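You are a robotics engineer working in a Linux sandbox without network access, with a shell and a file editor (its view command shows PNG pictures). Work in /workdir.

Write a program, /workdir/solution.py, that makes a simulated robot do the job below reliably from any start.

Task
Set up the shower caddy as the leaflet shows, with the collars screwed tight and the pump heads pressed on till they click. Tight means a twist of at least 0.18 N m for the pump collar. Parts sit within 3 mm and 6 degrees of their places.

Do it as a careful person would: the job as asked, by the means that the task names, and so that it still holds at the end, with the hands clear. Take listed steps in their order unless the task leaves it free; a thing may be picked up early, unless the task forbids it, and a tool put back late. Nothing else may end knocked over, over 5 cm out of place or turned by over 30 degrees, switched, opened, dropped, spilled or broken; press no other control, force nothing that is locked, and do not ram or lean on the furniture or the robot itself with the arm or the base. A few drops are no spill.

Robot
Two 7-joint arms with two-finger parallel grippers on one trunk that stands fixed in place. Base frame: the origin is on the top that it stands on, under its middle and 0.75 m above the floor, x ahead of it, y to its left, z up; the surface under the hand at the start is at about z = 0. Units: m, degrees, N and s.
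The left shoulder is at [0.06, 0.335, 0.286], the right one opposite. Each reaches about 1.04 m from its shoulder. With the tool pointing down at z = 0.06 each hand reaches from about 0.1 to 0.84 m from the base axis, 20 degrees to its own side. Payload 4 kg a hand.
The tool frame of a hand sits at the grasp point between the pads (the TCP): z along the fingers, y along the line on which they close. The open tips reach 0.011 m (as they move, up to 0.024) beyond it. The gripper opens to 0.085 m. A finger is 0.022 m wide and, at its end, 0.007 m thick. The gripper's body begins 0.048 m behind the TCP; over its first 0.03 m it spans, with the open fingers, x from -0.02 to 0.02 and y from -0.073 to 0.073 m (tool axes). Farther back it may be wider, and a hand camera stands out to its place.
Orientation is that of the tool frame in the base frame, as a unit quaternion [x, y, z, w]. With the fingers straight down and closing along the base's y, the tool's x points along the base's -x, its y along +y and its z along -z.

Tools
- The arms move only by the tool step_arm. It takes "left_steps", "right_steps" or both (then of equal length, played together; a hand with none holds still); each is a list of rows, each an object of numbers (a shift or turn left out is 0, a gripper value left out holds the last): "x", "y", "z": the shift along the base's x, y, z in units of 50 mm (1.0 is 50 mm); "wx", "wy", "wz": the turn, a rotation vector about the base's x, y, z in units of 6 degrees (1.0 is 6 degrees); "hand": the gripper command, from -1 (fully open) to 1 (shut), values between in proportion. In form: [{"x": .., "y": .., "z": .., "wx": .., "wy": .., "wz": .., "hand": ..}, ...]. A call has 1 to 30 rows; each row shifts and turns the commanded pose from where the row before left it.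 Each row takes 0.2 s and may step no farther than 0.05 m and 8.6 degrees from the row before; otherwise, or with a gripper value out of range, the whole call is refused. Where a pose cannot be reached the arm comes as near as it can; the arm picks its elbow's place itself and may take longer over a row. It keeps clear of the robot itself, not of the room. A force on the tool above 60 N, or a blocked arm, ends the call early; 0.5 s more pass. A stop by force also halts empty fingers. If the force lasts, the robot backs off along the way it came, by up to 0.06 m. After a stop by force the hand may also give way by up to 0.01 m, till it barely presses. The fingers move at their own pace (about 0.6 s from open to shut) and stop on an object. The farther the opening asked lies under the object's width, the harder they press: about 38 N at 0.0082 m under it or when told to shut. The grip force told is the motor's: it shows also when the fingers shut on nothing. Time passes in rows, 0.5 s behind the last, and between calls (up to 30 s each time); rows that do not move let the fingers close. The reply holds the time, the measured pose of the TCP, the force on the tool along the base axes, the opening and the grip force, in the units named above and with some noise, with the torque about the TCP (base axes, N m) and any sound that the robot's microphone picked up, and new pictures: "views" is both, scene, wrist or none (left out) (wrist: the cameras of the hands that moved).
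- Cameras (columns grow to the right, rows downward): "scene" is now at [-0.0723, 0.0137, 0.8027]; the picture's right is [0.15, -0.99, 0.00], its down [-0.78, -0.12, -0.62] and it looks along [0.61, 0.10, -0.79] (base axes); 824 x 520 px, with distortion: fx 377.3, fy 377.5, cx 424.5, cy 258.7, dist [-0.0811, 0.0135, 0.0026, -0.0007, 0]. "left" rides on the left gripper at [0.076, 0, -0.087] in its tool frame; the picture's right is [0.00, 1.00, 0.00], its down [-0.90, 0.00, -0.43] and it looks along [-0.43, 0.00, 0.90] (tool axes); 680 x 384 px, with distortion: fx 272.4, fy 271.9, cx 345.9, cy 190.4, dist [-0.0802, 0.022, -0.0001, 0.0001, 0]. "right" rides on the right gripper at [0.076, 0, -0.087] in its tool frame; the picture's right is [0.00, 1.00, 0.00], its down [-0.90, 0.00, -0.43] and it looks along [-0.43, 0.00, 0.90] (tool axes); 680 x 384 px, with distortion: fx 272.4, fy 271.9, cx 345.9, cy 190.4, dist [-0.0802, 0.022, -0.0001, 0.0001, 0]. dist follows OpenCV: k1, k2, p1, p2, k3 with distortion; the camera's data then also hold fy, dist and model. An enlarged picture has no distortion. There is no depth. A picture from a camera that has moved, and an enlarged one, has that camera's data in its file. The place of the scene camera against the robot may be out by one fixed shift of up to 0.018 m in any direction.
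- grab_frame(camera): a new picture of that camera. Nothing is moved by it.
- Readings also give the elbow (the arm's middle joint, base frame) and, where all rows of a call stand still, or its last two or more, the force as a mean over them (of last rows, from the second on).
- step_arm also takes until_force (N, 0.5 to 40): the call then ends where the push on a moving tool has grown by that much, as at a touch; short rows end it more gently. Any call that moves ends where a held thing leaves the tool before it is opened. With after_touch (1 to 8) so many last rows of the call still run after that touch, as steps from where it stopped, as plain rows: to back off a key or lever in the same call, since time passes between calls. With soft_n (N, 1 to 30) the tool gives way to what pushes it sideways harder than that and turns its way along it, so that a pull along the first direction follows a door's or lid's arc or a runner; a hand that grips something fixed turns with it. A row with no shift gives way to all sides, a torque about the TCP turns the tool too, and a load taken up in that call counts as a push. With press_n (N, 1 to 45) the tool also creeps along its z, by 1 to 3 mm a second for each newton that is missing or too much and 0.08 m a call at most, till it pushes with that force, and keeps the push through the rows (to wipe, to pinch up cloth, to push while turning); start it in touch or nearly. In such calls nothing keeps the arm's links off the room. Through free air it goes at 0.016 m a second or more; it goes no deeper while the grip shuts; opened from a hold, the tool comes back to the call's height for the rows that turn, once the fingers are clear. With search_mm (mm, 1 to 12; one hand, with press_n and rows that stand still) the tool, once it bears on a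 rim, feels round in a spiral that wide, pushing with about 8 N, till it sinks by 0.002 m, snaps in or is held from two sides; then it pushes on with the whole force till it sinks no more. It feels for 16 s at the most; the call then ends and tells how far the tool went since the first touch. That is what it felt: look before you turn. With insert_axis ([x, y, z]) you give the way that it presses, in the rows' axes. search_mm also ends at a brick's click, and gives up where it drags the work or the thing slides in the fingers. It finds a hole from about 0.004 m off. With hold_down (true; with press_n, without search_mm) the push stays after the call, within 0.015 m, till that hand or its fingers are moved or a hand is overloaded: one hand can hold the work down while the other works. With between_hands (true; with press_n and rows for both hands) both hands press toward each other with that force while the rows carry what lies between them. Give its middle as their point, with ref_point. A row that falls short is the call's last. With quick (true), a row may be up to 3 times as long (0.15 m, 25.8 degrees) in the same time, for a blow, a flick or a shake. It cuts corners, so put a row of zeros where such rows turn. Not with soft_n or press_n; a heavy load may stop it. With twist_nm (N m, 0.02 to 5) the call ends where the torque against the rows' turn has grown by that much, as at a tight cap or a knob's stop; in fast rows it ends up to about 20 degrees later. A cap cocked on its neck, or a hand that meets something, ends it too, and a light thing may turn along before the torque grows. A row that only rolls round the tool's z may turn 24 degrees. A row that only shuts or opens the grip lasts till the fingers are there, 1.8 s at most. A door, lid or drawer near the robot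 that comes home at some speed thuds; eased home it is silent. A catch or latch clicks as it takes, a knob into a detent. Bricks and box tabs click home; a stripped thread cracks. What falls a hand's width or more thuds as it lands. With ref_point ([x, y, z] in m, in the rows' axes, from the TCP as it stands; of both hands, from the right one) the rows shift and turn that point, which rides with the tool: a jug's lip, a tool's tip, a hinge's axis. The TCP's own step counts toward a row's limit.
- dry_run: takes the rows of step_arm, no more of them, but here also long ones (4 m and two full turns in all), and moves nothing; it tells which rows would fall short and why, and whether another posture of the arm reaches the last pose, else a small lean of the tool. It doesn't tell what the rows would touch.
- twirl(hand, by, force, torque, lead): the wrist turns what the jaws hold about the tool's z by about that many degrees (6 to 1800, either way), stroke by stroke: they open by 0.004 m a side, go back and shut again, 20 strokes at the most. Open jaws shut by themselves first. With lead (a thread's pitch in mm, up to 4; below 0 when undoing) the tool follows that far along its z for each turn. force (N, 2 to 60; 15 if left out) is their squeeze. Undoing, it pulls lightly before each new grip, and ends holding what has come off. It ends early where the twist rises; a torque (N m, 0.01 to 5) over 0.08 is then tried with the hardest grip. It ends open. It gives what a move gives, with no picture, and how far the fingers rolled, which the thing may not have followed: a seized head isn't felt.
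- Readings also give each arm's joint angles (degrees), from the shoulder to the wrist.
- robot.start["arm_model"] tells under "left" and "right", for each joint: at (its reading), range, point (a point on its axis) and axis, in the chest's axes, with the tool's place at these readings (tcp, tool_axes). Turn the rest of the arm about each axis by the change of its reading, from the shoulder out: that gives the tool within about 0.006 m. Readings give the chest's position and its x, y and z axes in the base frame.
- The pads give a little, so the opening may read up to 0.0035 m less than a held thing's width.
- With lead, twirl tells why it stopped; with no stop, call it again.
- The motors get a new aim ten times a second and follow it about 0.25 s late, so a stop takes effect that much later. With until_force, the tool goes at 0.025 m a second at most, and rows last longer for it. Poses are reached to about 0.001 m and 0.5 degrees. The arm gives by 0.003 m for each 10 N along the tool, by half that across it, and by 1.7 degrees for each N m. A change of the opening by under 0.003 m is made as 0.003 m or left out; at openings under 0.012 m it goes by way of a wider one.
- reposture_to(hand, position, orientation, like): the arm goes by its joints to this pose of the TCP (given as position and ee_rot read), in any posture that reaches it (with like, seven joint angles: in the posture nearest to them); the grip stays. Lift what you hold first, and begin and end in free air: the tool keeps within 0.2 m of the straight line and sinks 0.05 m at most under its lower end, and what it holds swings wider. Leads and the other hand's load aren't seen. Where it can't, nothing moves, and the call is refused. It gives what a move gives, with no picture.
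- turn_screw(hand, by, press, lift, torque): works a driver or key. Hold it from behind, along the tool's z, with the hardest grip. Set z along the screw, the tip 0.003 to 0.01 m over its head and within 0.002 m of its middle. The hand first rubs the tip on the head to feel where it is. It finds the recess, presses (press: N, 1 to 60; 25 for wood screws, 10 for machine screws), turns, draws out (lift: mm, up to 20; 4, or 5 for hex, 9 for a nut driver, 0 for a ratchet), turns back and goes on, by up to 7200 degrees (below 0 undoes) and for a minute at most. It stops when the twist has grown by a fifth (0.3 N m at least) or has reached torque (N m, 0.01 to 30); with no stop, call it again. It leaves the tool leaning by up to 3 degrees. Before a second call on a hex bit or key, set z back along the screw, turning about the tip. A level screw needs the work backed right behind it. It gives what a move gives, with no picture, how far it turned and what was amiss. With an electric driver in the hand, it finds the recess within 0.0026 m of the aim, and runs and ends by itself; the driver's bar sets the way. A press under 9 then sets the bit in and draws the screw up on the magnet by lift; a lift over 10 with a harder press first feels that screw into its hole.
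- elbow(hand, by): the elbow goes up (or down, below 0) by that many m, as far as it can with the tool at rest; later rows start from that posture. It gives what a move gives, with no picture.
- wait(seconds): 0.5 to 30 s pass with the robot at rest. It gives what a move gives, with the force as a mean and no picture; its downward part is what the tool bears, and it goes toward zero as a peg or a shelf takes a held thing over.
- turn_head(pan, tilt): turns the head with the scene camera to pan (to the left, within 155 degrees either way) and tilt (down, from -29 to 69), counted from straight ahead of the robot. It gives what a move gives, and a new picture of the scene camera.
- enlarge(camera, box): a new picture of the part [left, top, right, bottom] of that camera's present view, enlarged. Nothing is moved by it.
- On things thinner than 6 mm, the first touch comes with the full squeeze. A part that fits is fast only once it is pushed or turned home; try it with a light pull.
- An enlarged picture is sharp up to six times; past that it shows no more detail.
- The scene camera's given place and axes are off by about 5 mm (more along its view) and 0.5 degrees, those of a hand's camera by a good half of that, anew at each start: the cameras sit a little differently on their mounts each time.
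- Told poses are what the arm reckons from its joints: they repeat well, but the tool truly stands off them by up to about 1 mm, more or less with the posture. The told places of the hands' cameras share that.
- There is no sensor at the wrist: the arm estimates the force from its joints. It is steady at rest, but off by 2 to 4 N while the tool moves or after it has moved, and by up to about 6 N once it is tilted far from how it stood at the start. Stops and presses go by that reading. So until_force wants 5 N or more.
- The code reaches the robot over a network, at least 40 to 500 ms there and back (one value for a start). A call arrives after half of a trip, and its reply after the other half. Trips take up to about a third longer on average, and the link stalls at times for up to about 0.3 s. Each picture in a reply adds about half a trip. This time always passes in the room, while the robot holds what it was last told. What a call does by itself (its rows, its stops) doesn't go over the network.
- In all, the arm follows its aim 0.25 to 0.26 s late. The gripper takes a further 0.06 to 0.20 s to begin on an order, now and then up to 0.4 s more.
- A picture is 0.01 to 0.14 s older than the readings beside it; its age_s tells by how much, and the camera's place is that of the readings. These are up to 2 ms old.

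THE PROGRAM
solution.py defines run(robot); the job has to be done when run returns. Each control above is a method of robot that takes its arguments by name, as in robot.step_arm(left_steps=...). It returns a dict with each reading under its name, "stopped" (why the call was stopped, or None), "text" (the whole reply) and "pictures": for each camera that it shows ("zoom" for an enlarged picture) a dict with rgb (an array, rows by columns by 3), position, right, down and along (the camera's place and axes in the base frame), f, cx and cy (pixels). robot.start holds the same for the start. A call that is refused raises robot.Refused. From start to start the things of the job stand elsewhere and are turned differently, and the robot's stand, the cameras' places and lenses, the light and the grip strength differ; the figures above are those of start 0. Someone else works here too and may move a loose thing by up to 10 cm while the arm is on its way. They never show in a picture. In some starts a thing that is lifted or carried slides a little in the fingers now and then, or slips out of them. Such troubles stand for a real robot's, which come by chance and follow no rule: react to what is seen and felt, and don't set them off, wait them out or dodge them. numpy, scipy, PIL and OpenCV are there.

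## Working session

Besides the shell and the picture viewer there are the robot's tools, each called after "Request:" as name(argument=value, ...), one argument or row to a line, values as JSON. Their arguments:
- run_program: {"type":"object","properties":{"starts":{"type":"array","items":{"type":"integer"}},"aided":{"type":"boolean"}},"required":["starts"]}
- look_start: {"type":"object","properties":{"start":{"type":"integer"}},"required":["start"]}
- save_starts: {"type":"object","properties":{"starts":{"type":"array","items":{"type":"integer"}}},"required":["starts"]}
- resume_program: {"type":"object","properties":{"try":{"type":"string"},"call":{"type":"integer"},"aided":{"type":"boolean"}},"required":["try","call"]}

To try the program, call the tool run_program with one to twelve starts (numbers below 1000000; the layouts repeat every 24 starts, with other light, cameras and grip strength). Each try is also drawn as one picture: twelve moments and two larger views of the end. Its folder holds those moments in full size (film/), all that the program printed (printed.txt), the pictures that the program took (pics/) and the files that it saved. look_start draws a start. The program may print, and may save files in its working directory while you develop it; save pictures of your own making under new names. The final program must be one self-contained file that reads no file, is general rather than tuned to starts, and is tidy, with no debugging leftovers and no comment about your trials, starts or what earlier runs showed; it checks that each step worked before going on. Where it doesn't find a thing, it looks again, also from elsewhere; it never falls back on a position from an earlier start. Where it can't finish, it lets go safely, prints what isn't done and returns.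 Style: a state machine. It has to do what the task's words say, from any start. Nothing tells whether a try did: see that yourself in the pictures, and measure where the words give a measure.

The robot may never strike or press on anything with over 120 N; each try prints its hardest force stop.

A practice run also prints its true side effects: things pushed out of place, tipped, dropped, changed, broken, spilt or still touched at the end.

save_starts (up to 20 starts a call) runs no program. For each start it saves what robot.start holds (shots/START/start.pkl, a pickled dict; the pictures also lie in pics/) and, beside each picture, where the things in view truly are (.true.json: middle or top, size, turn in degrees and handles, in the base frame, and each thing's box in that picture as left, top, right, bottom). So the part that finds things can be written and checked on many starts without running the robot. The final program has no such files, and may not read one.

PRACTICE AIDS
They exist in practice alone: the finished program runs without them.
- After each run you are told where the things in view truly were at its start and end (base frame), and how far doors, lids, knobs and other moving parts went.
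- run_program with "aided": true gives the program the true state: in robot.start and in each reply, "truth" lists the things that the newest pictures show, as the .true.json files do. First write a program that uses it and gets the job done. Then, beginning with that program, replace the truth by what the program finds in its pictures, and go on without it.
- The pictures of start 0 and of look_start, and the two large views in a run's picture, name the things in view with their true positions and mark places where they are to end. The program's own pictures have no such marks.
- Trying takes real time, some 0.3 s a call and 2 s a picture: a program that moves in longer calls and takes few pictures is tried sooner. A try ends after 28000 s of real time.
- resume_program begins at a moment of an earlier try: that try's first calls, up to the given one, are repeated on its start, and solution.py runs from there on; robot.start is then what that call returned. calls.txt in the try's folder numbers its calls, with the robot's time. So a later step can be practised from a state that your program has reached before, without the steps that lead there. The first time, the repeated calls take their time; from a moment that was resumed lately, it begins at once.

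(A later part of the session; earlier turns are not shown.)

```bash
cd /workdir && ls && wc -l src/*.py
```

```text
__pycache__
build.sh
dev
pics
runs
scratch
shots
solution.py
src
start0
   292 src/a_geometry.py
   295 src/b_models.py
   282 src/c_vision.py
   396 src/d_search.py
   204 src/e_robot.py
   508 src/f_planning.py
   356 src/g_world.py
   598 src/h_job.py
  2931 total
```

```bash
cd /workdir && cat build.sh && cat scratch/ed.py && cat scratch/cases.txt && cat scratch/q8.py && ls runs | tail -30
```

```text
#!/bin/bash
# ./build.sh final | dev [extra.py]
cd /workdir
if [ "$1" = final ]; then cat src/*.py > solution.py; else cat src/*.py $2 dev/hook.py > solution.py; fi
python3 -m py_compile solution.py && wc -l solution.py
def sub(path, old, new, count=1):
    s=open(path).read(); assert s.count(old)>=1, (path, old[:60]); assert count!=1 or s.count(old)==1,(path,'multi',old[:60]); open(path,'w').write(s.replace(old,new))
def between(path, a, b, new):
    s=open(path).read(); assert s.count(a)==1,(path,a,s.count(a)); i=s.index(a); j=len(s) if b is None else s.index(b,i+1); open(path,'w').write(s[:i]+new+s[j:])
A,B,C,D,E,F,G,H=['/workdir/src/'+n+'.py' for n in 'a_geometry b_models c_vision d_search e_robot f_planning g_world h_job'.split()]
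[dict(run='039_start125',t=852.8,done=10,until=12,arm=0,peg=1),
 dict(run='039_start123',t=913,done=10,until=12,arm=0,peg=2,lost=1),
 dict(run='039_start124',t=265,done=2,until=3,arm=1)]
import os; os.environ['OMP_NUM_THREADS']='1'
exec(open('/workdir/dev/replay.py').read().split("if __name__")[0])
import re
STEM=Shape("white",1.5).cylinder(14,8,18,rims=(1,)).cylinder(9,18,26.8,rims=()).cylinder(7,26.8,34,rims=())
def across(shape,pose,v,sol):
    r=unit(np.cross(pose[:3,3]-v.eye,Z)); ax=np.c_[r,np.cross(Z,r),Z]
    ps=[refine(shape,shifted(pose,d*MM*r),[v],sol,(2,0.01,2,.01,.01,.01),(2.5,1.5,1.2,1.2),ax) for d in (-2,0,2)]
    su,p=max(((edge_support(shape,p,[v],sol),p) for p in ps),key=lambda x:x[0]); return r,p[:3,3]@r,su
for d in sorted(sum((glob.glob(f'runs/{r}_*') for r in sys.argv[1:]),[])):
    run=Run(os.path.basename(d)); L=open(d+'/log.txt').read().split('\n')
    for i,l in enumerate(L):
        if 'push (18, 1)' not in l: continue
        n=int(l[1:].split()[0]); j=i; Fo=18; snap='snap' in L[i-1]
        while 'push (2,' not in L[j]:
            m=re.search(r'push \((\d+)',L[j]); Fo=int(m.group(1)) if m else Fo; snap|='snap' in L[j]; j+=1
        S=[r for r in run.R if r[0]=='sight' and r[1]<n]
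        h=[r for r in S if r[2]=='head'][-1]; b=[r for r in S if r[2].endswith('bottle')][-1]
        oth=things(h[5]); target=b[4][:3,3]; tube=min((t for t in oth if t.name=='tube'),key=lambda t:norm((t.pose[:3,3]-target)[:2]))
        out=[]
        for k in h[8]:
            v=run.view(k); r,ph,sh=across(SH['head'],h[4],v,solids_of(oth))
            _,ps,ss=across(STEM,frame(np.r_[h[4][:2,3],tube.pose[2,3]]),v,solids_of([t for t in oth if t is not tube])+SH['head'].solids.moved(h[4]))
            out.append(f'{(ps-ph-(target-h[4][:3,3])@r)*1000:5.1f} (h{(ph-h[4][:3,3]@r)*1000:4.1f} {sh[0]:.1f} {ss[0]:.1f}:{ss[1]:.1f})')
        print(f'{Fo if snap else 99}',d.split('start')[1].ljust(3),' '.join(out),flush=True)
        if '041' in d: break
034_start102
034_start103
034_start104
034_start105
034_start81
035_start103
036_start81
037_start106
037_start107
037_start108
037_start109
037_start110
037_start111
037_start112
038_start113
038_start114
038_start115
038_start116
038_start117
038_start118
038_start119
039_start120
039_start121
039_start122
039_start123
039_start124
039_start125
039_start129
040_start124
041_start125
```

```bash
cd /workdir && cat src/h_job.py | head -330
```

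```text
# -------------------------------------------------------------------- the job

POCKET_FLOOR = 8.0
THREAD = 9.2 * MM  # how far a collar sinks as it is screwed on
CLICK = 4.5 * MM  # how far a pump head sinks as it clicks on
TWIST = 0.33  # N m: well over what counts as tight
NUDGE = 0.044  # how far a thing that is no part of the job may be shifted
TRIES = 12  # setbacks that one step may have


class State(enum.Enum):
    SURVEY = enum.auto()  # find everything and correct the cameras
    CHOOSE = enum.auto()  # turn to the leaflet's next step
    FIND = enum.auto()  # make sure of a part for it
    PLAN = enum.auto()  # pick arm, grip and way
    DRAG = enum.auto()  # slide a part that no hand can take
    APPROACH = enum.auto()  # go to the part and see that it is there
    GRASP = enum.auto()
    CARRY = enum.auto()
    OFFER = enum.auto()  # hold the part out for the other hand
    ALIGN = enum.auto()  # measure the part in the fingers against its seat
    LOWER = enum.auto()
    PUSH = enum.auto()  # a pump head, till it clicks or slides in the fingers
    RELEASE = enum.auto()
    CENTRE = enum.auto()  # see that a part which nothing guides lies in the middle of its place
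    CHECK = enum.auto()  # see that the part sits
    TIGHTEN = enum.auto()  # a collar
    PRESS = enum.auto()  # a pump head that has not clicked, with the fingertips
    TURN = enum.auto()  # a pump head, till its nozzle points to the slots
    HOLD_UP = enum.auto()  # look again, higher up, at a part whose pose in the fingers is in doubt
    SET_DOWN = enum.auto()  # put a part on the table, to take it anew or to have it out of the way
    RECOVER = enum.auto()  # see what the hands still hold
    TAKE_STOCK = enum.auto()  # see what a mishap has moved, and find every part that is missing
    UNCOVER = enum.auto()  # shift the leaflet's stand a little if it lies toppled and a part is missing
    INSPECT = enum.auto()  # look over the whole caddy
    FINISH = enum.auto()
    DONE = enum.auto()


@dataclass(eq=False)
class Step:
    """One line of the leaflet, for one part."""
    kind: Kind
    seat: np.ndarray  # in the caddy's frame
    entry: float  # from this far above the place where it is let go, the part goes straight down
    slack: float  # it has gone in once it is this near to that place
    guide: "Step" = None  # the earlier step whose part it has to meet
    drop: float = 0.0  # how far above its seat it is let go
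    fastening: State = None  # what brings it down from there, if it does not fall by itself
    free: bool = False  # its seat has no rim
    part: Thing = None  # once one sits there
    fast: bool = False  # screwed tight or clicked on
    miss: np.ndarray = 0.0  # by how much it has come to rest beside where it was aimed
    done: bool = False
    flawed: bool = False  # its part does not seem to sit right, but can't be taken out again
    tries: int = 0

    @property
    def rest(self):
        """Where its part should be once it is let go, in the caddy's frame."""
        return raised(self.seat, self.drop if self.fastening and not self.fast else 0)


def leaflet_steps(kinds):
    bottles = [Step(kinds[colour + " bottle"], at(x, ROW_Y, POCKET_FLOOR), 0.031, 0.010)
               for colour, x in zip(ORDER, BOTTLE_X)]
    tubes = [Step(kinds["tube"], bottle.seat @ at(z=111.4), 0.108, 0.008, bottle) for bottle in bottles]
    collars = [Step(kinds["collar"], bottle.seat @ at(z=97.5), 0.048, 0.004, bottle, THREAD, State.TIGHTEN)
               for bottle in bottles]
    heads = [Step(kinds["head"], bottle.seat @ at(z=136.5, yaw=-90), 0.0145, 0.0049, bottle, CLICK, State.PRESS)
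             for bottle in bottles]
    plates = [Step(kinds[colour + " plate"], at(x, SLOT_Y, 18), 0.016, 0.004, drop=0.005)
              for colour, x in zip(ORDER, BOTTLE_X)]
    dish = Step(kinds["dish"], at(DISH_X, 0, 22), 0.017, 0.004)
    grid = Step(kinds["grid"], dish.seat @ at(z=15), 0.016, 0.004, dish)
    soap = Step(kinds["soap"], grid.seat @ at(z=15), 0.012, 0.012, grid, free=True)
    brush = Step(kinds["brush"], at(BRUSH_X, ROW_Y, POCKET_FLOOR), 0.031, 0.010)
    return bottles + tubes + collars + heads + plates + [dish, grid, soap, brush]


class Job:
    """The state machine. Each state is the method of its name, which returns the next state or raises a Setback."""

    def __init__(self, robot):
        self.rig, self.kinds = Rig(robot), make_kinds()
        self.steps = leaflet_steps(self.kinds)
        self.world = World(self.rig, [Thing(step.kind.name, step.kind.shape) for step in self.steps])
        self.step = self.steps[0]
        self.part = self.move = self.slide = None
        self.given = None  # the station at which a hand holds the part out
        self.target = None  # the pose at which the part is let go
        self.fumbles = 0  # setbacks since a part was last taken
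        self.surveyed = self.uncovered = self.inspected = self.disturbed = self.given_up = False

    @property
    def holder(self):
        return next((arm for arm in self.rig.arms if arm.load), None)

    @property
    def loose_parts(self):
        held = [arm.load for arm in self.rig.arms]
        return [part for part in self.world.parts if part not in self.world.placed and part not in held]

    @property
    def seat(self):
        return self.world.caddy.pose @ self.step.seat

    @property
    def resting_pose(self):
        return self.world.caddy.pose @ self.step.rest

    def covered(self, step):
        """Whether a later step's part already sits on this one's."""
        return any(other.part and norm((other.seat - step.seat)[:2, 3]) < MM
                   for other in self.steps[self.steps.index(step) + 1:])

    def after(self, setback):
        """The state that follows a setback."""
        print(f"{self.step.kind.name}: {setback}")
        self.step.tries += 1
        self.fumbles += 1
        if self.step.tries > TRIES + 3:
            return State.DONE
        self.given_up, self.inspected = self.step.tries > TRIES, False
        self.disturbed |= isinstance(setback, Mishap) or self.step.tries % 3 == 0
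        return State.RECOVER if self.surveyed else State.FINISH if self.given_up else State.SURVEY

    def survey(self):
        for arm in self.rig.arms:
            arm.straight(raised(arm.tool, 0.40 - arm.tool[2, 3]))
        for arm in self.rig.arms:
            arm.reposture(arm.home)
        self.world.survey_fixtures()
        self.world.survey_parts()
        self.surveyed, self.disturbed = True, not all(part.sure for part in self.world.parts)
        return State.TAKE_STOCK if self.disturbed else State.CHOOSE

    def choose(self):
        open_steps = [step for step in self.steps if not step.done]
        if not open_steps:
            return State.FINISH if self.inspected else State.INSPECT
        self.step = open_steps[0]
        return State.CHECK if self.step.part else State.FIND

    def seek(self, part):
        seats = [self.world.caddy.pose @ step.rest for step in self.steps if step.kind.name == part.name and not step.part]
        return self.world.seek(part, seats)

    def find(self):
        step = self.step
        loose = [part for part in self.loose_parts if part.name == step.kind.name]
        if not any(part.sure for part in loose):
            if not self.seek(min(loose, key=lambda part: (part.pose is None, part.last is None))):
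                raise Setback("it is not to be found")
        for part in loose:
            if part.sure and not step.free and self.verdict(part.pose):
                step.part = part
                self.world.placed.append(part)
                return State.CHECK
        return State.PLAN

    def held_station(self):
        """The station at which the holding arm now is."""
        arm = self.holder
        return in_air(arm, Grip(inverse(arm.hold), arm.width, 0).measured(arm.load.shape), arm.tool)

    def moves_in_hand(self, poses, entry):
        """Plans that bring the held part to one of some poses."""
        take, part = self.held_station(), self.holder.load
        leaves = Stations(self.world.space(take.arm, part), [take.grip], poses, entry, 0.008)
        return [Plan(leave.cost, part, take.grip.tool, take, leave) for leave in leaves.each_pose()]

    def in_the_way(self):
        """The loose parts that lie where the step's part has to go in."""
        step = self.step
        sweep = apply(raised(self.seat, np.linspace(0, step.drop + step.entry, 8)), step.kind.shape.cloud).reshape(-1, 3)
        return [part for part in self.loose_parts if part.sure and part.solids.distances(sweep).min() < 2 * MM]

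    def plan(self):
        step, kind, arms, holder, blockers = self.step, self.step.kind, self.rig.arms, self.holder, self.in_the_way()
        if holder and (blockers or holder.load.name != kind.name):
            return State.SET_DOWN
        parts = [holder.load] if holder else blockers or [p for p in self.loose_parts if p.sure and p.name == kind.name]
        wanted = [part for part in parts if part.name == kind.name and len(blockers) < 2]
        goals, whim = raised(self.seat, step.drop) @ kind.symmetries, 0.3 * step.tries
        spaces = {part: {arm: self.world.space(arm, part) for arm in arms} for part in parts}
        takes, leaves = {}, {}
        for part, arm in itertools.product(parts, arms):
            takes[part, arm] = self.kinds[part.name].takes(spaces[part][arm], part.pose)
            leaves[part, arm] = Stations(spaces[part][arm], kind.grips, goals, step.entry, 0.008)

        def each_take(part):
            return [self.held_station()] if holder else [take for arm in arms for take in takes[part, arm].each_grip()]

        def direct():
            if holder:
                return self.moves_in_hand(goals, step.entry)
            return heapq.merge(*(transfers(part, takes[part, arm], leaves[part, arm], whim, 0.3 * arm.parked)
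                                 for part, arm in itertools.product(wanted, arms)))

        def by_both_hands():
            for part in wanted:
                last = [leave for arm in arms for leave in leaves[part, arm].each_grip()]
                yield from hand_overs(part, kind, each_take(part), last, spaces[part], whim)

        def by_the_table():
            yield from sorted(Plan(take.cost + whim * RANDOM.exponential(), part, inverse(part.pose) @ take.tool, take)
                              for part in parts if not holder for take in each_take(part))

        for move in itertools.chain(*(itertools.islice(way(), 25) for way in (direct, by_both_hands, by_the_table))):
            if rehearse(move, spaces[move.part]):
                self.move, self.part = move, move.part
                return State.CARRY if holder else State.APPROACH
        if holder:
            return State.SET_DOWN
        if not all(arm.parked for arm in arms):
            self.world.park_both()
            raise Setback("there is no way to it from where the arms stood")
        for self.part in parts:
            self.slide = next(drags(self.part, self.kinds[self.part.name], spaces[self.part], self.world.table), None)
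            if self.slide:
                return State.DRAG
        for part in parts:
            part.lose()
        raise Setback("there is no way to move it")

    def confirm(self, arm):
        """See that the part is still where it was, and measure its pose."""
        part, world, scene = self.part, self.world, self.rig.overview()
        world.views = self.rig.stereo(arm, dome(part.middle, 1.2 * part.shape.radius + 0.01))
        flat = not self.holder and np.abs(part.pose[2, :3]).max() > 0.9999
        doubt = (2, 2, 0.3, 0.5, 0.5, 3) if flat else (2, 2, 1, 2, 2, 3)
        finding = world.sight(part, world.views, doubt, ringed(part.pose, 4 * MM), np.eye(3))
        if finding.fits:
            part.pose, part.scene = finding.pose, scene
            scene.robot += part.solids.grown(0.02)
            world.check_way_up(part, world.views)
        elif not self.holder:
            part.lose()
            raise Mishap("it is not where it was")

    def drag(self):
        (arm, first, last), part = self.slide, self.part
        if not self.world.travel(arm, raised(first, 0.025), SHUT, tries=200):
            raise Setback("there is no way to it")
        self.confirm(arm)
        part.sure, self.world.views = False, []
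        if arm.feel(raised(first, -0.016), -Z):
            shift = (last - first)[:3, 3]
            arm.step(as_rows(arm.tool, paced(arm.tool, shifted(arm.tool, shift), stride=0.004)),
                     press_n=10, insert_axis=[0, 0, -1])
            part.pose = shifted(part.pose, (arm.tool - first)[:3, 3] * (1, 1, 0))
        part.last = part.pose
        arm.straight(raised(arm.tool, 0.028), 0.015)
        raise Mishap("it had to be slid along")

    def approach(self):
        move = self.move
        if not self.world.travel(move.arm, backed(self.part.pose @ move.grasp, move.take.back), move.take.opening, 200):
            raise Setback("there is no way to it")
        self.confirm(move.arm)
        return State.GRASP

    def grasp(self):
        move, part, giver = self.move, self.part, self.holder
        arm, take, tool = move.arm, move.take, part.pose @ move.grasp
        self.world.views = []
        met = arm.feel(tool, tool[:3, 2], force=8) and arm.error(tool) > 0.004
        if not met and not giver and take.grip.depth < 4 * MM:  # a flat thing: the fingertips go down to what it lies on
            arm.feel(raised(tool, -0.005), -Z)
        if not met:
            arm.grip(0)
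        if met or not -4.5 * MM < arm.width - take.grip.width < 2.5 * MM:
            arm.grip(take.opening)
            arm.straight(backed(tool, take.back), 0.015)
            part.sure = bool(giver)
            raise Mishap("the fingers met something on the way") if met else Setback("the fingers missed it")
        planned = inverse(move.grasp)  # the pads centre the part and square it; the rest stays as it was
        arm.load, arm.hold = part, nudged(planned, difference(inverse(arm.tool) @ part.pose, planned) * (1, 0, 1, 0, 1, 0))
        arm.held_width, self.fumbles, self.inspected = arm.width, 0, False
        if giver:
            self.let_go(giver, self.given)
            self.world.park(giver)
        else:
            arm.straight(raised(arm.tool, take.rise), 0.015)
        return State.CARRY if move.leave else State.SET_DOWN

    def let_go(self, arm, station):
        arm.load = None
        arm.grip(station.opening)
        arm.straight(backed(arm.tool, station.back), 0.02)
        self.world.views = []

    def carry(self):
        move, arm = self.move, self.move.arm
        if not self.world.travel(arm, raised(move.goal @ inverse(arm.hold), move.leave.rise), tries=200):
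            raise Setback("there is no way to carry it")
        return State.OFFER if move.then else State.ALIGN

    def offer(self):
        arm, part = self.move.arm, self.part
        views = self.rig.stereo(arm, dome(part.middle, 1.2 * part.shape.radius + 0.01))
        self.world.sight_load(arm, views, self.step.kind.wobble, self.fumbles > 0)
        self.given, self.move = self.move.leave, self.move.then
        return State.APPROACH

    def seen_seat(self, views):
        """The seat as some pictures show it: over the part that has to be met, or midway to it for a free part."""
        step, world = self.step, self.world
        world.track_caddy(views)
        if not step.guide:
            return self.seat
        guide = world.sight(step.guide.part, views, (1, 1, 0.3, 0.1, 0.1, 0.5))
        if guide.seen > 0.3 and guide.colour < -0.2 and not guide.fits:
            raise Mishap("the part that it goes on is not in its place")
        return shifted(self.seat, (guide.pose - step.guide.part.pose)[:3, 3] * (1, 1, 0) / (2 if step.free else 1))

    def align(self):
        arm, step, part, world = self.move.arm, self.step, self.part, self.world
        symmetry = inverse(raised(self.seat, step.drop)) @ self.move.goal
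        for wary in (self.fumbles > 0, False, False):
            views = self.rig.stereo(arm, np.vstack([apply(part.pose, part.shape.hull),
                                                    dome(apply(self.seat, part.shape.middle), part.shape.radius + 0.025)]))
            world.sight_load(arm, views, step.kind.wobble, wary)
            self.target = shifted(self.seen_seat(views[:1]), step.drop * Z - step.miss) @ symmetry
            tool = self.target @ inverse(arm.hold)
            if arm.error(raised(tool, step.entry)) < 4 * MM:
                break
```

```bash
cd /workdir && sed -n 331,600p src/h_job.py
```

```text
            way = raised(tool, np.linspace(step.slack / 2, step.entry, 4))
            if arm.error(way[-1]) > 0.06 or world.space(arm, part).room(way, arm.width) < 0.3:
                raise Setback("it has slid too far in the fingers")
            arm.straight(raised(tool, step.entry), 0.01)
        return State.LOWER

    @property
    def height(self):
        """How far the held part still is above the place where it is let go."""
        return (self.part.pose - self.target)[2, 3]

    def lower(self):
        arm, step, tool = self.move.arm, self.step, self.target @ inverse(self.move.arm.hold)
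        arm.heard = ""
        if not arm.feel(raised(tool, step.entry - 0.005), -Z):
            arm.feel(raised(tool, -0.003), -Z)
        if self.height > step.slack and arm.has_load:
            arm.push_down(10, 1, slant=0, search_mm=4)
            arm.ease(slant=0)
        arm.check_load()
        if step.fastening is State.PRESS:
            return State.PUSH
        if self.height > step.slack:
            arm.straight(raised(arm.tool, step.entry - self.height), 0.015)
            raise Setback("it does not go in")
        return State.RELEASE

    def push(self):
        arm = self.move.arm
        for force in range(18, 43, 4):
            if "snap" not in arm.heard and self.height > -CLICK - 2 * MM:
                arm.push_down(force, 1)
        self.step.fast = "snap" in arm.heard
        arm.ease()
        return State.RELEASE

    def release(self):
        leave, slid = self.move.leave, max(-self.height, 0)
        self.step.part = self.part
        self.world.placed.append(self.part)
        self.part.pose = self.resting_pose
        self.let_go(self.move.arm, replace(leave, back=leave.back + slid))
        return State.CENTRE if self.step.free else State.CHECK

    def centre(self):
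        step, part, world = self.step, self.step.part, self.world
        for _ in range(2):
            world.look(part.middle, 0.085, 0.2, (10, 22), [self.move.arm], variety=3, ignore=[part])
        seat = self.seen_seat(world.views)
        finding = world.sight(part, world.views, (2, 2, 0.3, 0.3, 0.3, 3), ringed(part.pose, 3 * MM))
        miss = (finding.pose - seat)[:3, 3] * (1, 1, 0)
        if not finding.fits or norm(miss) < min(1.2 + 0.2 * step.tries, 2) * MM:
            return State.CHECK
        world.placed.remove(part)
        part.pose, step.part, step.miss = finding.pose, None, np.clip(step.miss + 0.7 * miss, -2.5 * MM, 2.5 * MM)
        raise Setback("it is off the middle")

    def verdict(self, pose):
        """The state that follows if the step's part is at this pose; None if it is out of its place."""
        step, off = self.step, inverse(self.seat) @ pose
        if step.kind.sits(pose, self.seat) and (step.fast or not step.fastening):
            return State.CHOOSE
        leaning = angle_between(off[:3, 2], Z) > (35 if step.fastening is State.PRESS else 6)
        if not step.fastening or leaning or norm(off[:2, 3]) > 4 * MM or not -3 * MM < off[2, 3] < step.drop + 5 * MM:
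            return None
        if step.fastening is State.PRESS and step.fast and abs(heading(off[:3, 0])) > 3:
            return State.TURN
        return step.fastening

    def check(self):
        step, part, world = self.step, self.step.part, self.world
        part.pose = self.resting_pose
        middle, radius = part.middle, 1.2 * part.shape.radius + 0.02
        arm = min(self.rig.arms, key=lambda arm: norm(arm.tool[:3, 3] - middle))
        if norm(arm.tool[:3, 3] - middle) < 0.15:
            world.views.append(self.rig.shoot(arm, dome(middle, radius)))
        else:
            world.look(middle, radius, 0.25, (10, 22, 33, 45), ignore=[part])
        world.views.append(self.rig.glance(dome(middle, radius)))
        starts = [part.pose @ at(yaw=yaw) for yaw in (range(-24, 25, 6) if step.fastening is State.PRESS else [0])]
        finding = world.sight(part, world.views[-2:], (1.5, 1.5, 1.5, 3, 3, 3), starts)
        state = self.verdict(finding.pose) if finding.fits else None
        if state is (step.fastening if step.fastening and not step.fast else State.CHOOSE):
            part.pose = finding.pose
        else:
            world.examine(part)
            found, part.pose = part.pose, self.resting_pose
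            world.track_caddy(world.views[-3:-1] + [self.rig.glance(dome(world.caddy.middle, 0.19))])
            part.pose = found
            state = self.verdict(part.pose) if part.sure else None
        stuck = state is not State.CHOOSE and (step.fast or self.covered(step))
        step.tries += stuck
        step.flawed = stuck and (not state or step.tries > TRIES / 2)
        if step.flawed:
            state = State.CHOOSE
        if not state:
            world.placed.remove(part)
            part.last, step.part = self.resting_pose, None
            raise (Setback if part.sure else Mishap)("it does not sit in its place")
        if state is State.CHOOSE:
            part.pose, part.sure, step.done = self.seat, True, True
        return state

    def reach_over(self, place, depth, count, opening):
        """Bring the handier hand over a place, in one of count turns; gives it and its pose with the tips at depth."""
        tools = backed(place @ yawed(count) @ frame(rotation=DOWN), tip_reach(opening) - depth)
        options = [(cost + abs(arm.kinematics.solve(tool)[0][6]) / 100 + 3 * arm.error(tool), arm, tool)
                   for arm in self.rig.arms for tool, cost in zip(tools, posture_cost(arm.kinematics, tools))]
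        for _, arm, tool in sorted(options, key=lambda option: option[0])[:8]:
            if self.world.travel(arm, raised(tool, 0.05 if opening > SHUT else 0.02), opening):
                self.world.views, arm.heard = [], ""
                return arm, tool
        raise Setback("there is no way to get at it")

    def tighten(self):
        step, opening = self.step, 0.05
        arm, tool = self.reach_over(raised(self.seat, 0.012), 0, 24, opening)
        if not arm.feel(tool, -Z, force=8):
            for by in [-540] * step.fast + [720] * 3:  # one that is fast too high up is undone first
                text = arm.call("twirl", hand=arm.name, by=by, force=20, torque=TWIST, lead=3 if by > 0 else -3)["text"]
                step.fast = by > 0 and "rose to the torque" in text
                arm.grip(opening)
                if step.fast:
                    break
                arm.straight(frame(tool[:3, 3], arm.tool[:3, :3]))
        arm.straight(raised(arm.tool, 0.05), 0.015)
        if not step.fast:
            raise Setback("it does not get tight")
        return State.CHECK

    def press(self):
        step = self.step
        arm, tool = self.reach_over(raised(self.seat, HEAD_TOP + CLICK), 0, 12, SHUT)
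        if arm.feel(raised(tool, -CLICK - 0.003), -Z):
            for force in (30, 45, 45):
                if "snap" not in arm.heard:
                    arm.push_down(force, 2)
            step.fast = step.fast or "snap" in arm.heard or (tool - arm.tool)[2, 3] > CLICK - MM
            arm.ease()
        arm.step(as_rows(arm.tool, paced(arm.tool, raised(arm.tool, 0.01), stride=0.004)))
        arm.straight(raised(tool, 0.018), 0.01, opening=0.04)
        if not step.fast:
            raise Setback("it does not click")
        return State.CHECK

    def turn(self):
        yaw, opening = heading((inverse(self.seat) @ self.step.part.pose)[:3, 0]), 0.04
        arm, tool = self.reach_over(raised(self.seat, HEAD_TOP) @ at(yaw=yaw), 0.012, 2, opening)
        if not arm.feel(tool, -Z, force=8):
            arm.grip(0)
            arm.step(as_rows(arm.tool, paced(arm.tool, arm.tool @ at(yaw=yaw))) + [{}, {}])
            arm.grip(opening)
        arm.straight(raised(arm.tool, 0.025), 0.015)
        return State.CHECK

    def hold_up(self):
        arm, part = self.holder, self.holder.load
        self.world.travel(arm, raised(arm.tool, 0.04))
        views = self.rig.stereo(arm, dome(part.middle, 2 * part.shape.radius))
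        self.world.sight_load(arm, views, self.kinds[part.name].wobble, True)
        return State.RECOVER

    def set_down(self):
        arm, part, world = self.holder, self.holder.load, self.world
        places = list(resting_places(part, world.table, world.obstacles(part)))
        for fall, poses in itertools.product((0, 0.012, 0.03), places):
            for move in self.moves_in_hand(raised(poses, fall), 0.02)[:3]:
                if world.travel(arm, raised(move.leave.above, 0 if part.sure else 2 * part.shape.radius)):
                    arm.feel(raised(move.leave.tool, -0.005), -Z)
                    self.let_go(arm, move.leave)
                    part.last, part.sure = part.pose, False
                    raise Mishap("it had to be put down")
        if self.given_up:  # it goes down where it is, till it rests on something
            arm.feel(raised(arm.tool, -arm.tool[2, 3]), -Z)
            self.let_go(arm, self.held_station())
        raise Setback("there is no free place to put it down")

    def recover(self):
        for arm in self.rig.arms:
            if arm.load:
                arm.grip(0)
                if not arm.has_load:
                    arm.load.lose()
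                    arm.load, self.disturbed = None, True
        if self.holder:
            self.world.park(self.rig.other(self.holder))
            if self.given_up or self.fumbles > 3:
                return State.SET_DOWN
            if not self.holder.load.sure:
                return State.HOLD_UP
        if self.given_up:
            return State.FINISH
        return State.TAKE_STOCK if self.disturbed else State.PLAN if self.holder else State.CHOOSE

    def doubt_placed_parts(self):
        """Reopen the steps whose parts the latest pictures do not show in their seats."""
        for step in self.steps:
            if step.done and not self.covered(step):
                finding = self.world.sight(step.part, self.world.views, (1.5, 1.5, 1.5, 2, 2, 2))
                step.done = finding.seen < 0.3 or finding.fits and step.kind.sits(finding.pose, step.part.pose)

    def take_stock(self):
        world = self.world
        world.review()
        self.doubt_placed_parts()
        for part in self.loose_parts:
            finding = part.sure and world.sight(part, world.views, (2, 2, 1, 2, 2, 3))
            if finding and finding.seen > 0.3 and not finding.fits:
                part.last, part.sure = part.pose, False
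        for part in sorted(self.loose_parts, key=lambda part: -part.shape.radius):
            if not (part.sure or self.seek(part) or self.holder or self.uncovered) and world.leaflet.pose[2, 2] < 0.5:
                return State.UNCOVER
        self.disturbed = False
        return State.PLAN if self.holder else State.CHOOSE

    def uncover(self):
        world, stand, opening = self.world, self.world.leaflet, 0.025
        takes = sorted(take for arm in self.rig.arms
                       for take in self.kinds["leaflet"].takes(world.space(arm, stand), stand.pose).each_grip())
        take = next((take for take in takes if world.travel(take.arm, take.clear, opening)), None)
        if take is None:
            raise Setback("there is no way to the leaflet's stand")
        arm, before = take.arm, stand.pose
        world.first_view.robot += stand.solids
        for part in self.loose_parts:
            if part.pose is None and part.last is None:  # to be sought first where the edge of the stand's foot lay
                part.last = before @ frame(stand.shape.hull[:, 0].min() * X)
        hinge = before @ frame(stand.shape.hull[stand.shape.hull[:, 2].argmax()])
        shift = frame(NUDGE * unit(before[:3, 2] * (1, 1, 0)))
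        up, down = (hinge @ frame(rotation=turn(Y, tilt)) @ inverse(hinge) @ take.tool for tilt in (-6, 6))
        if not arm.feel(take.tool, take.tool[:3, 2], force=8):
            arm.grip(0)
            self.uncovered = arm.width > 0.5 * MM
            stops = [arm.tool, up, shift @ up, shift @ down]
            for first, last in zip(stops, stops[1:]):
                arm.step(as_rows(first, dense(first, last)), until_force=12)
            stand.pose = arm.tool @ inverse(take.tool) @ before
        self.let_go(arm, replace(take, opening=opening))
        world.park(arm)
        for _ in range(3):
            world.look(stand.middle, stand.shape.radius, 0.45, (15, 28, 40), ignore=[stand])
        stand.pose = world.sight(stand, world.views, (8, 8, 5, 2, 2, 3), reaches=(20, 12, 6, 3, 2)).pose
        return State.TAKE_STOCK

    def inspect(self):
        world = self.world
        world.views = []
        for _ in range(3):
            world.look(world.caddy.middle + 0.04 * Z, 0.19, 0.36, (22, 33, 45), ignore=[world.caddy, *world.placed])
        world.track_caddy(world.views)
        self.doubt_placed_parts()
        self.inspected = True
        return State.CHOOSE

    def finish(self):
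        self.world.park_both()
        return State.DONE


def run(robot):
    job, state = Job(robot), State.SURVEY
    while state is not State.DONE:
        try:
            state = getattr(job, state.name.lower())()
        except (Setback, robot.Refused, ValueError) as setback:
            state = job.after(setback)
    undone = [step.kind.name for step in job.steps if step.flawed or not step.done]
    print("not done: " + ", ".join(undone) if undone else "the caddy is set up")
```

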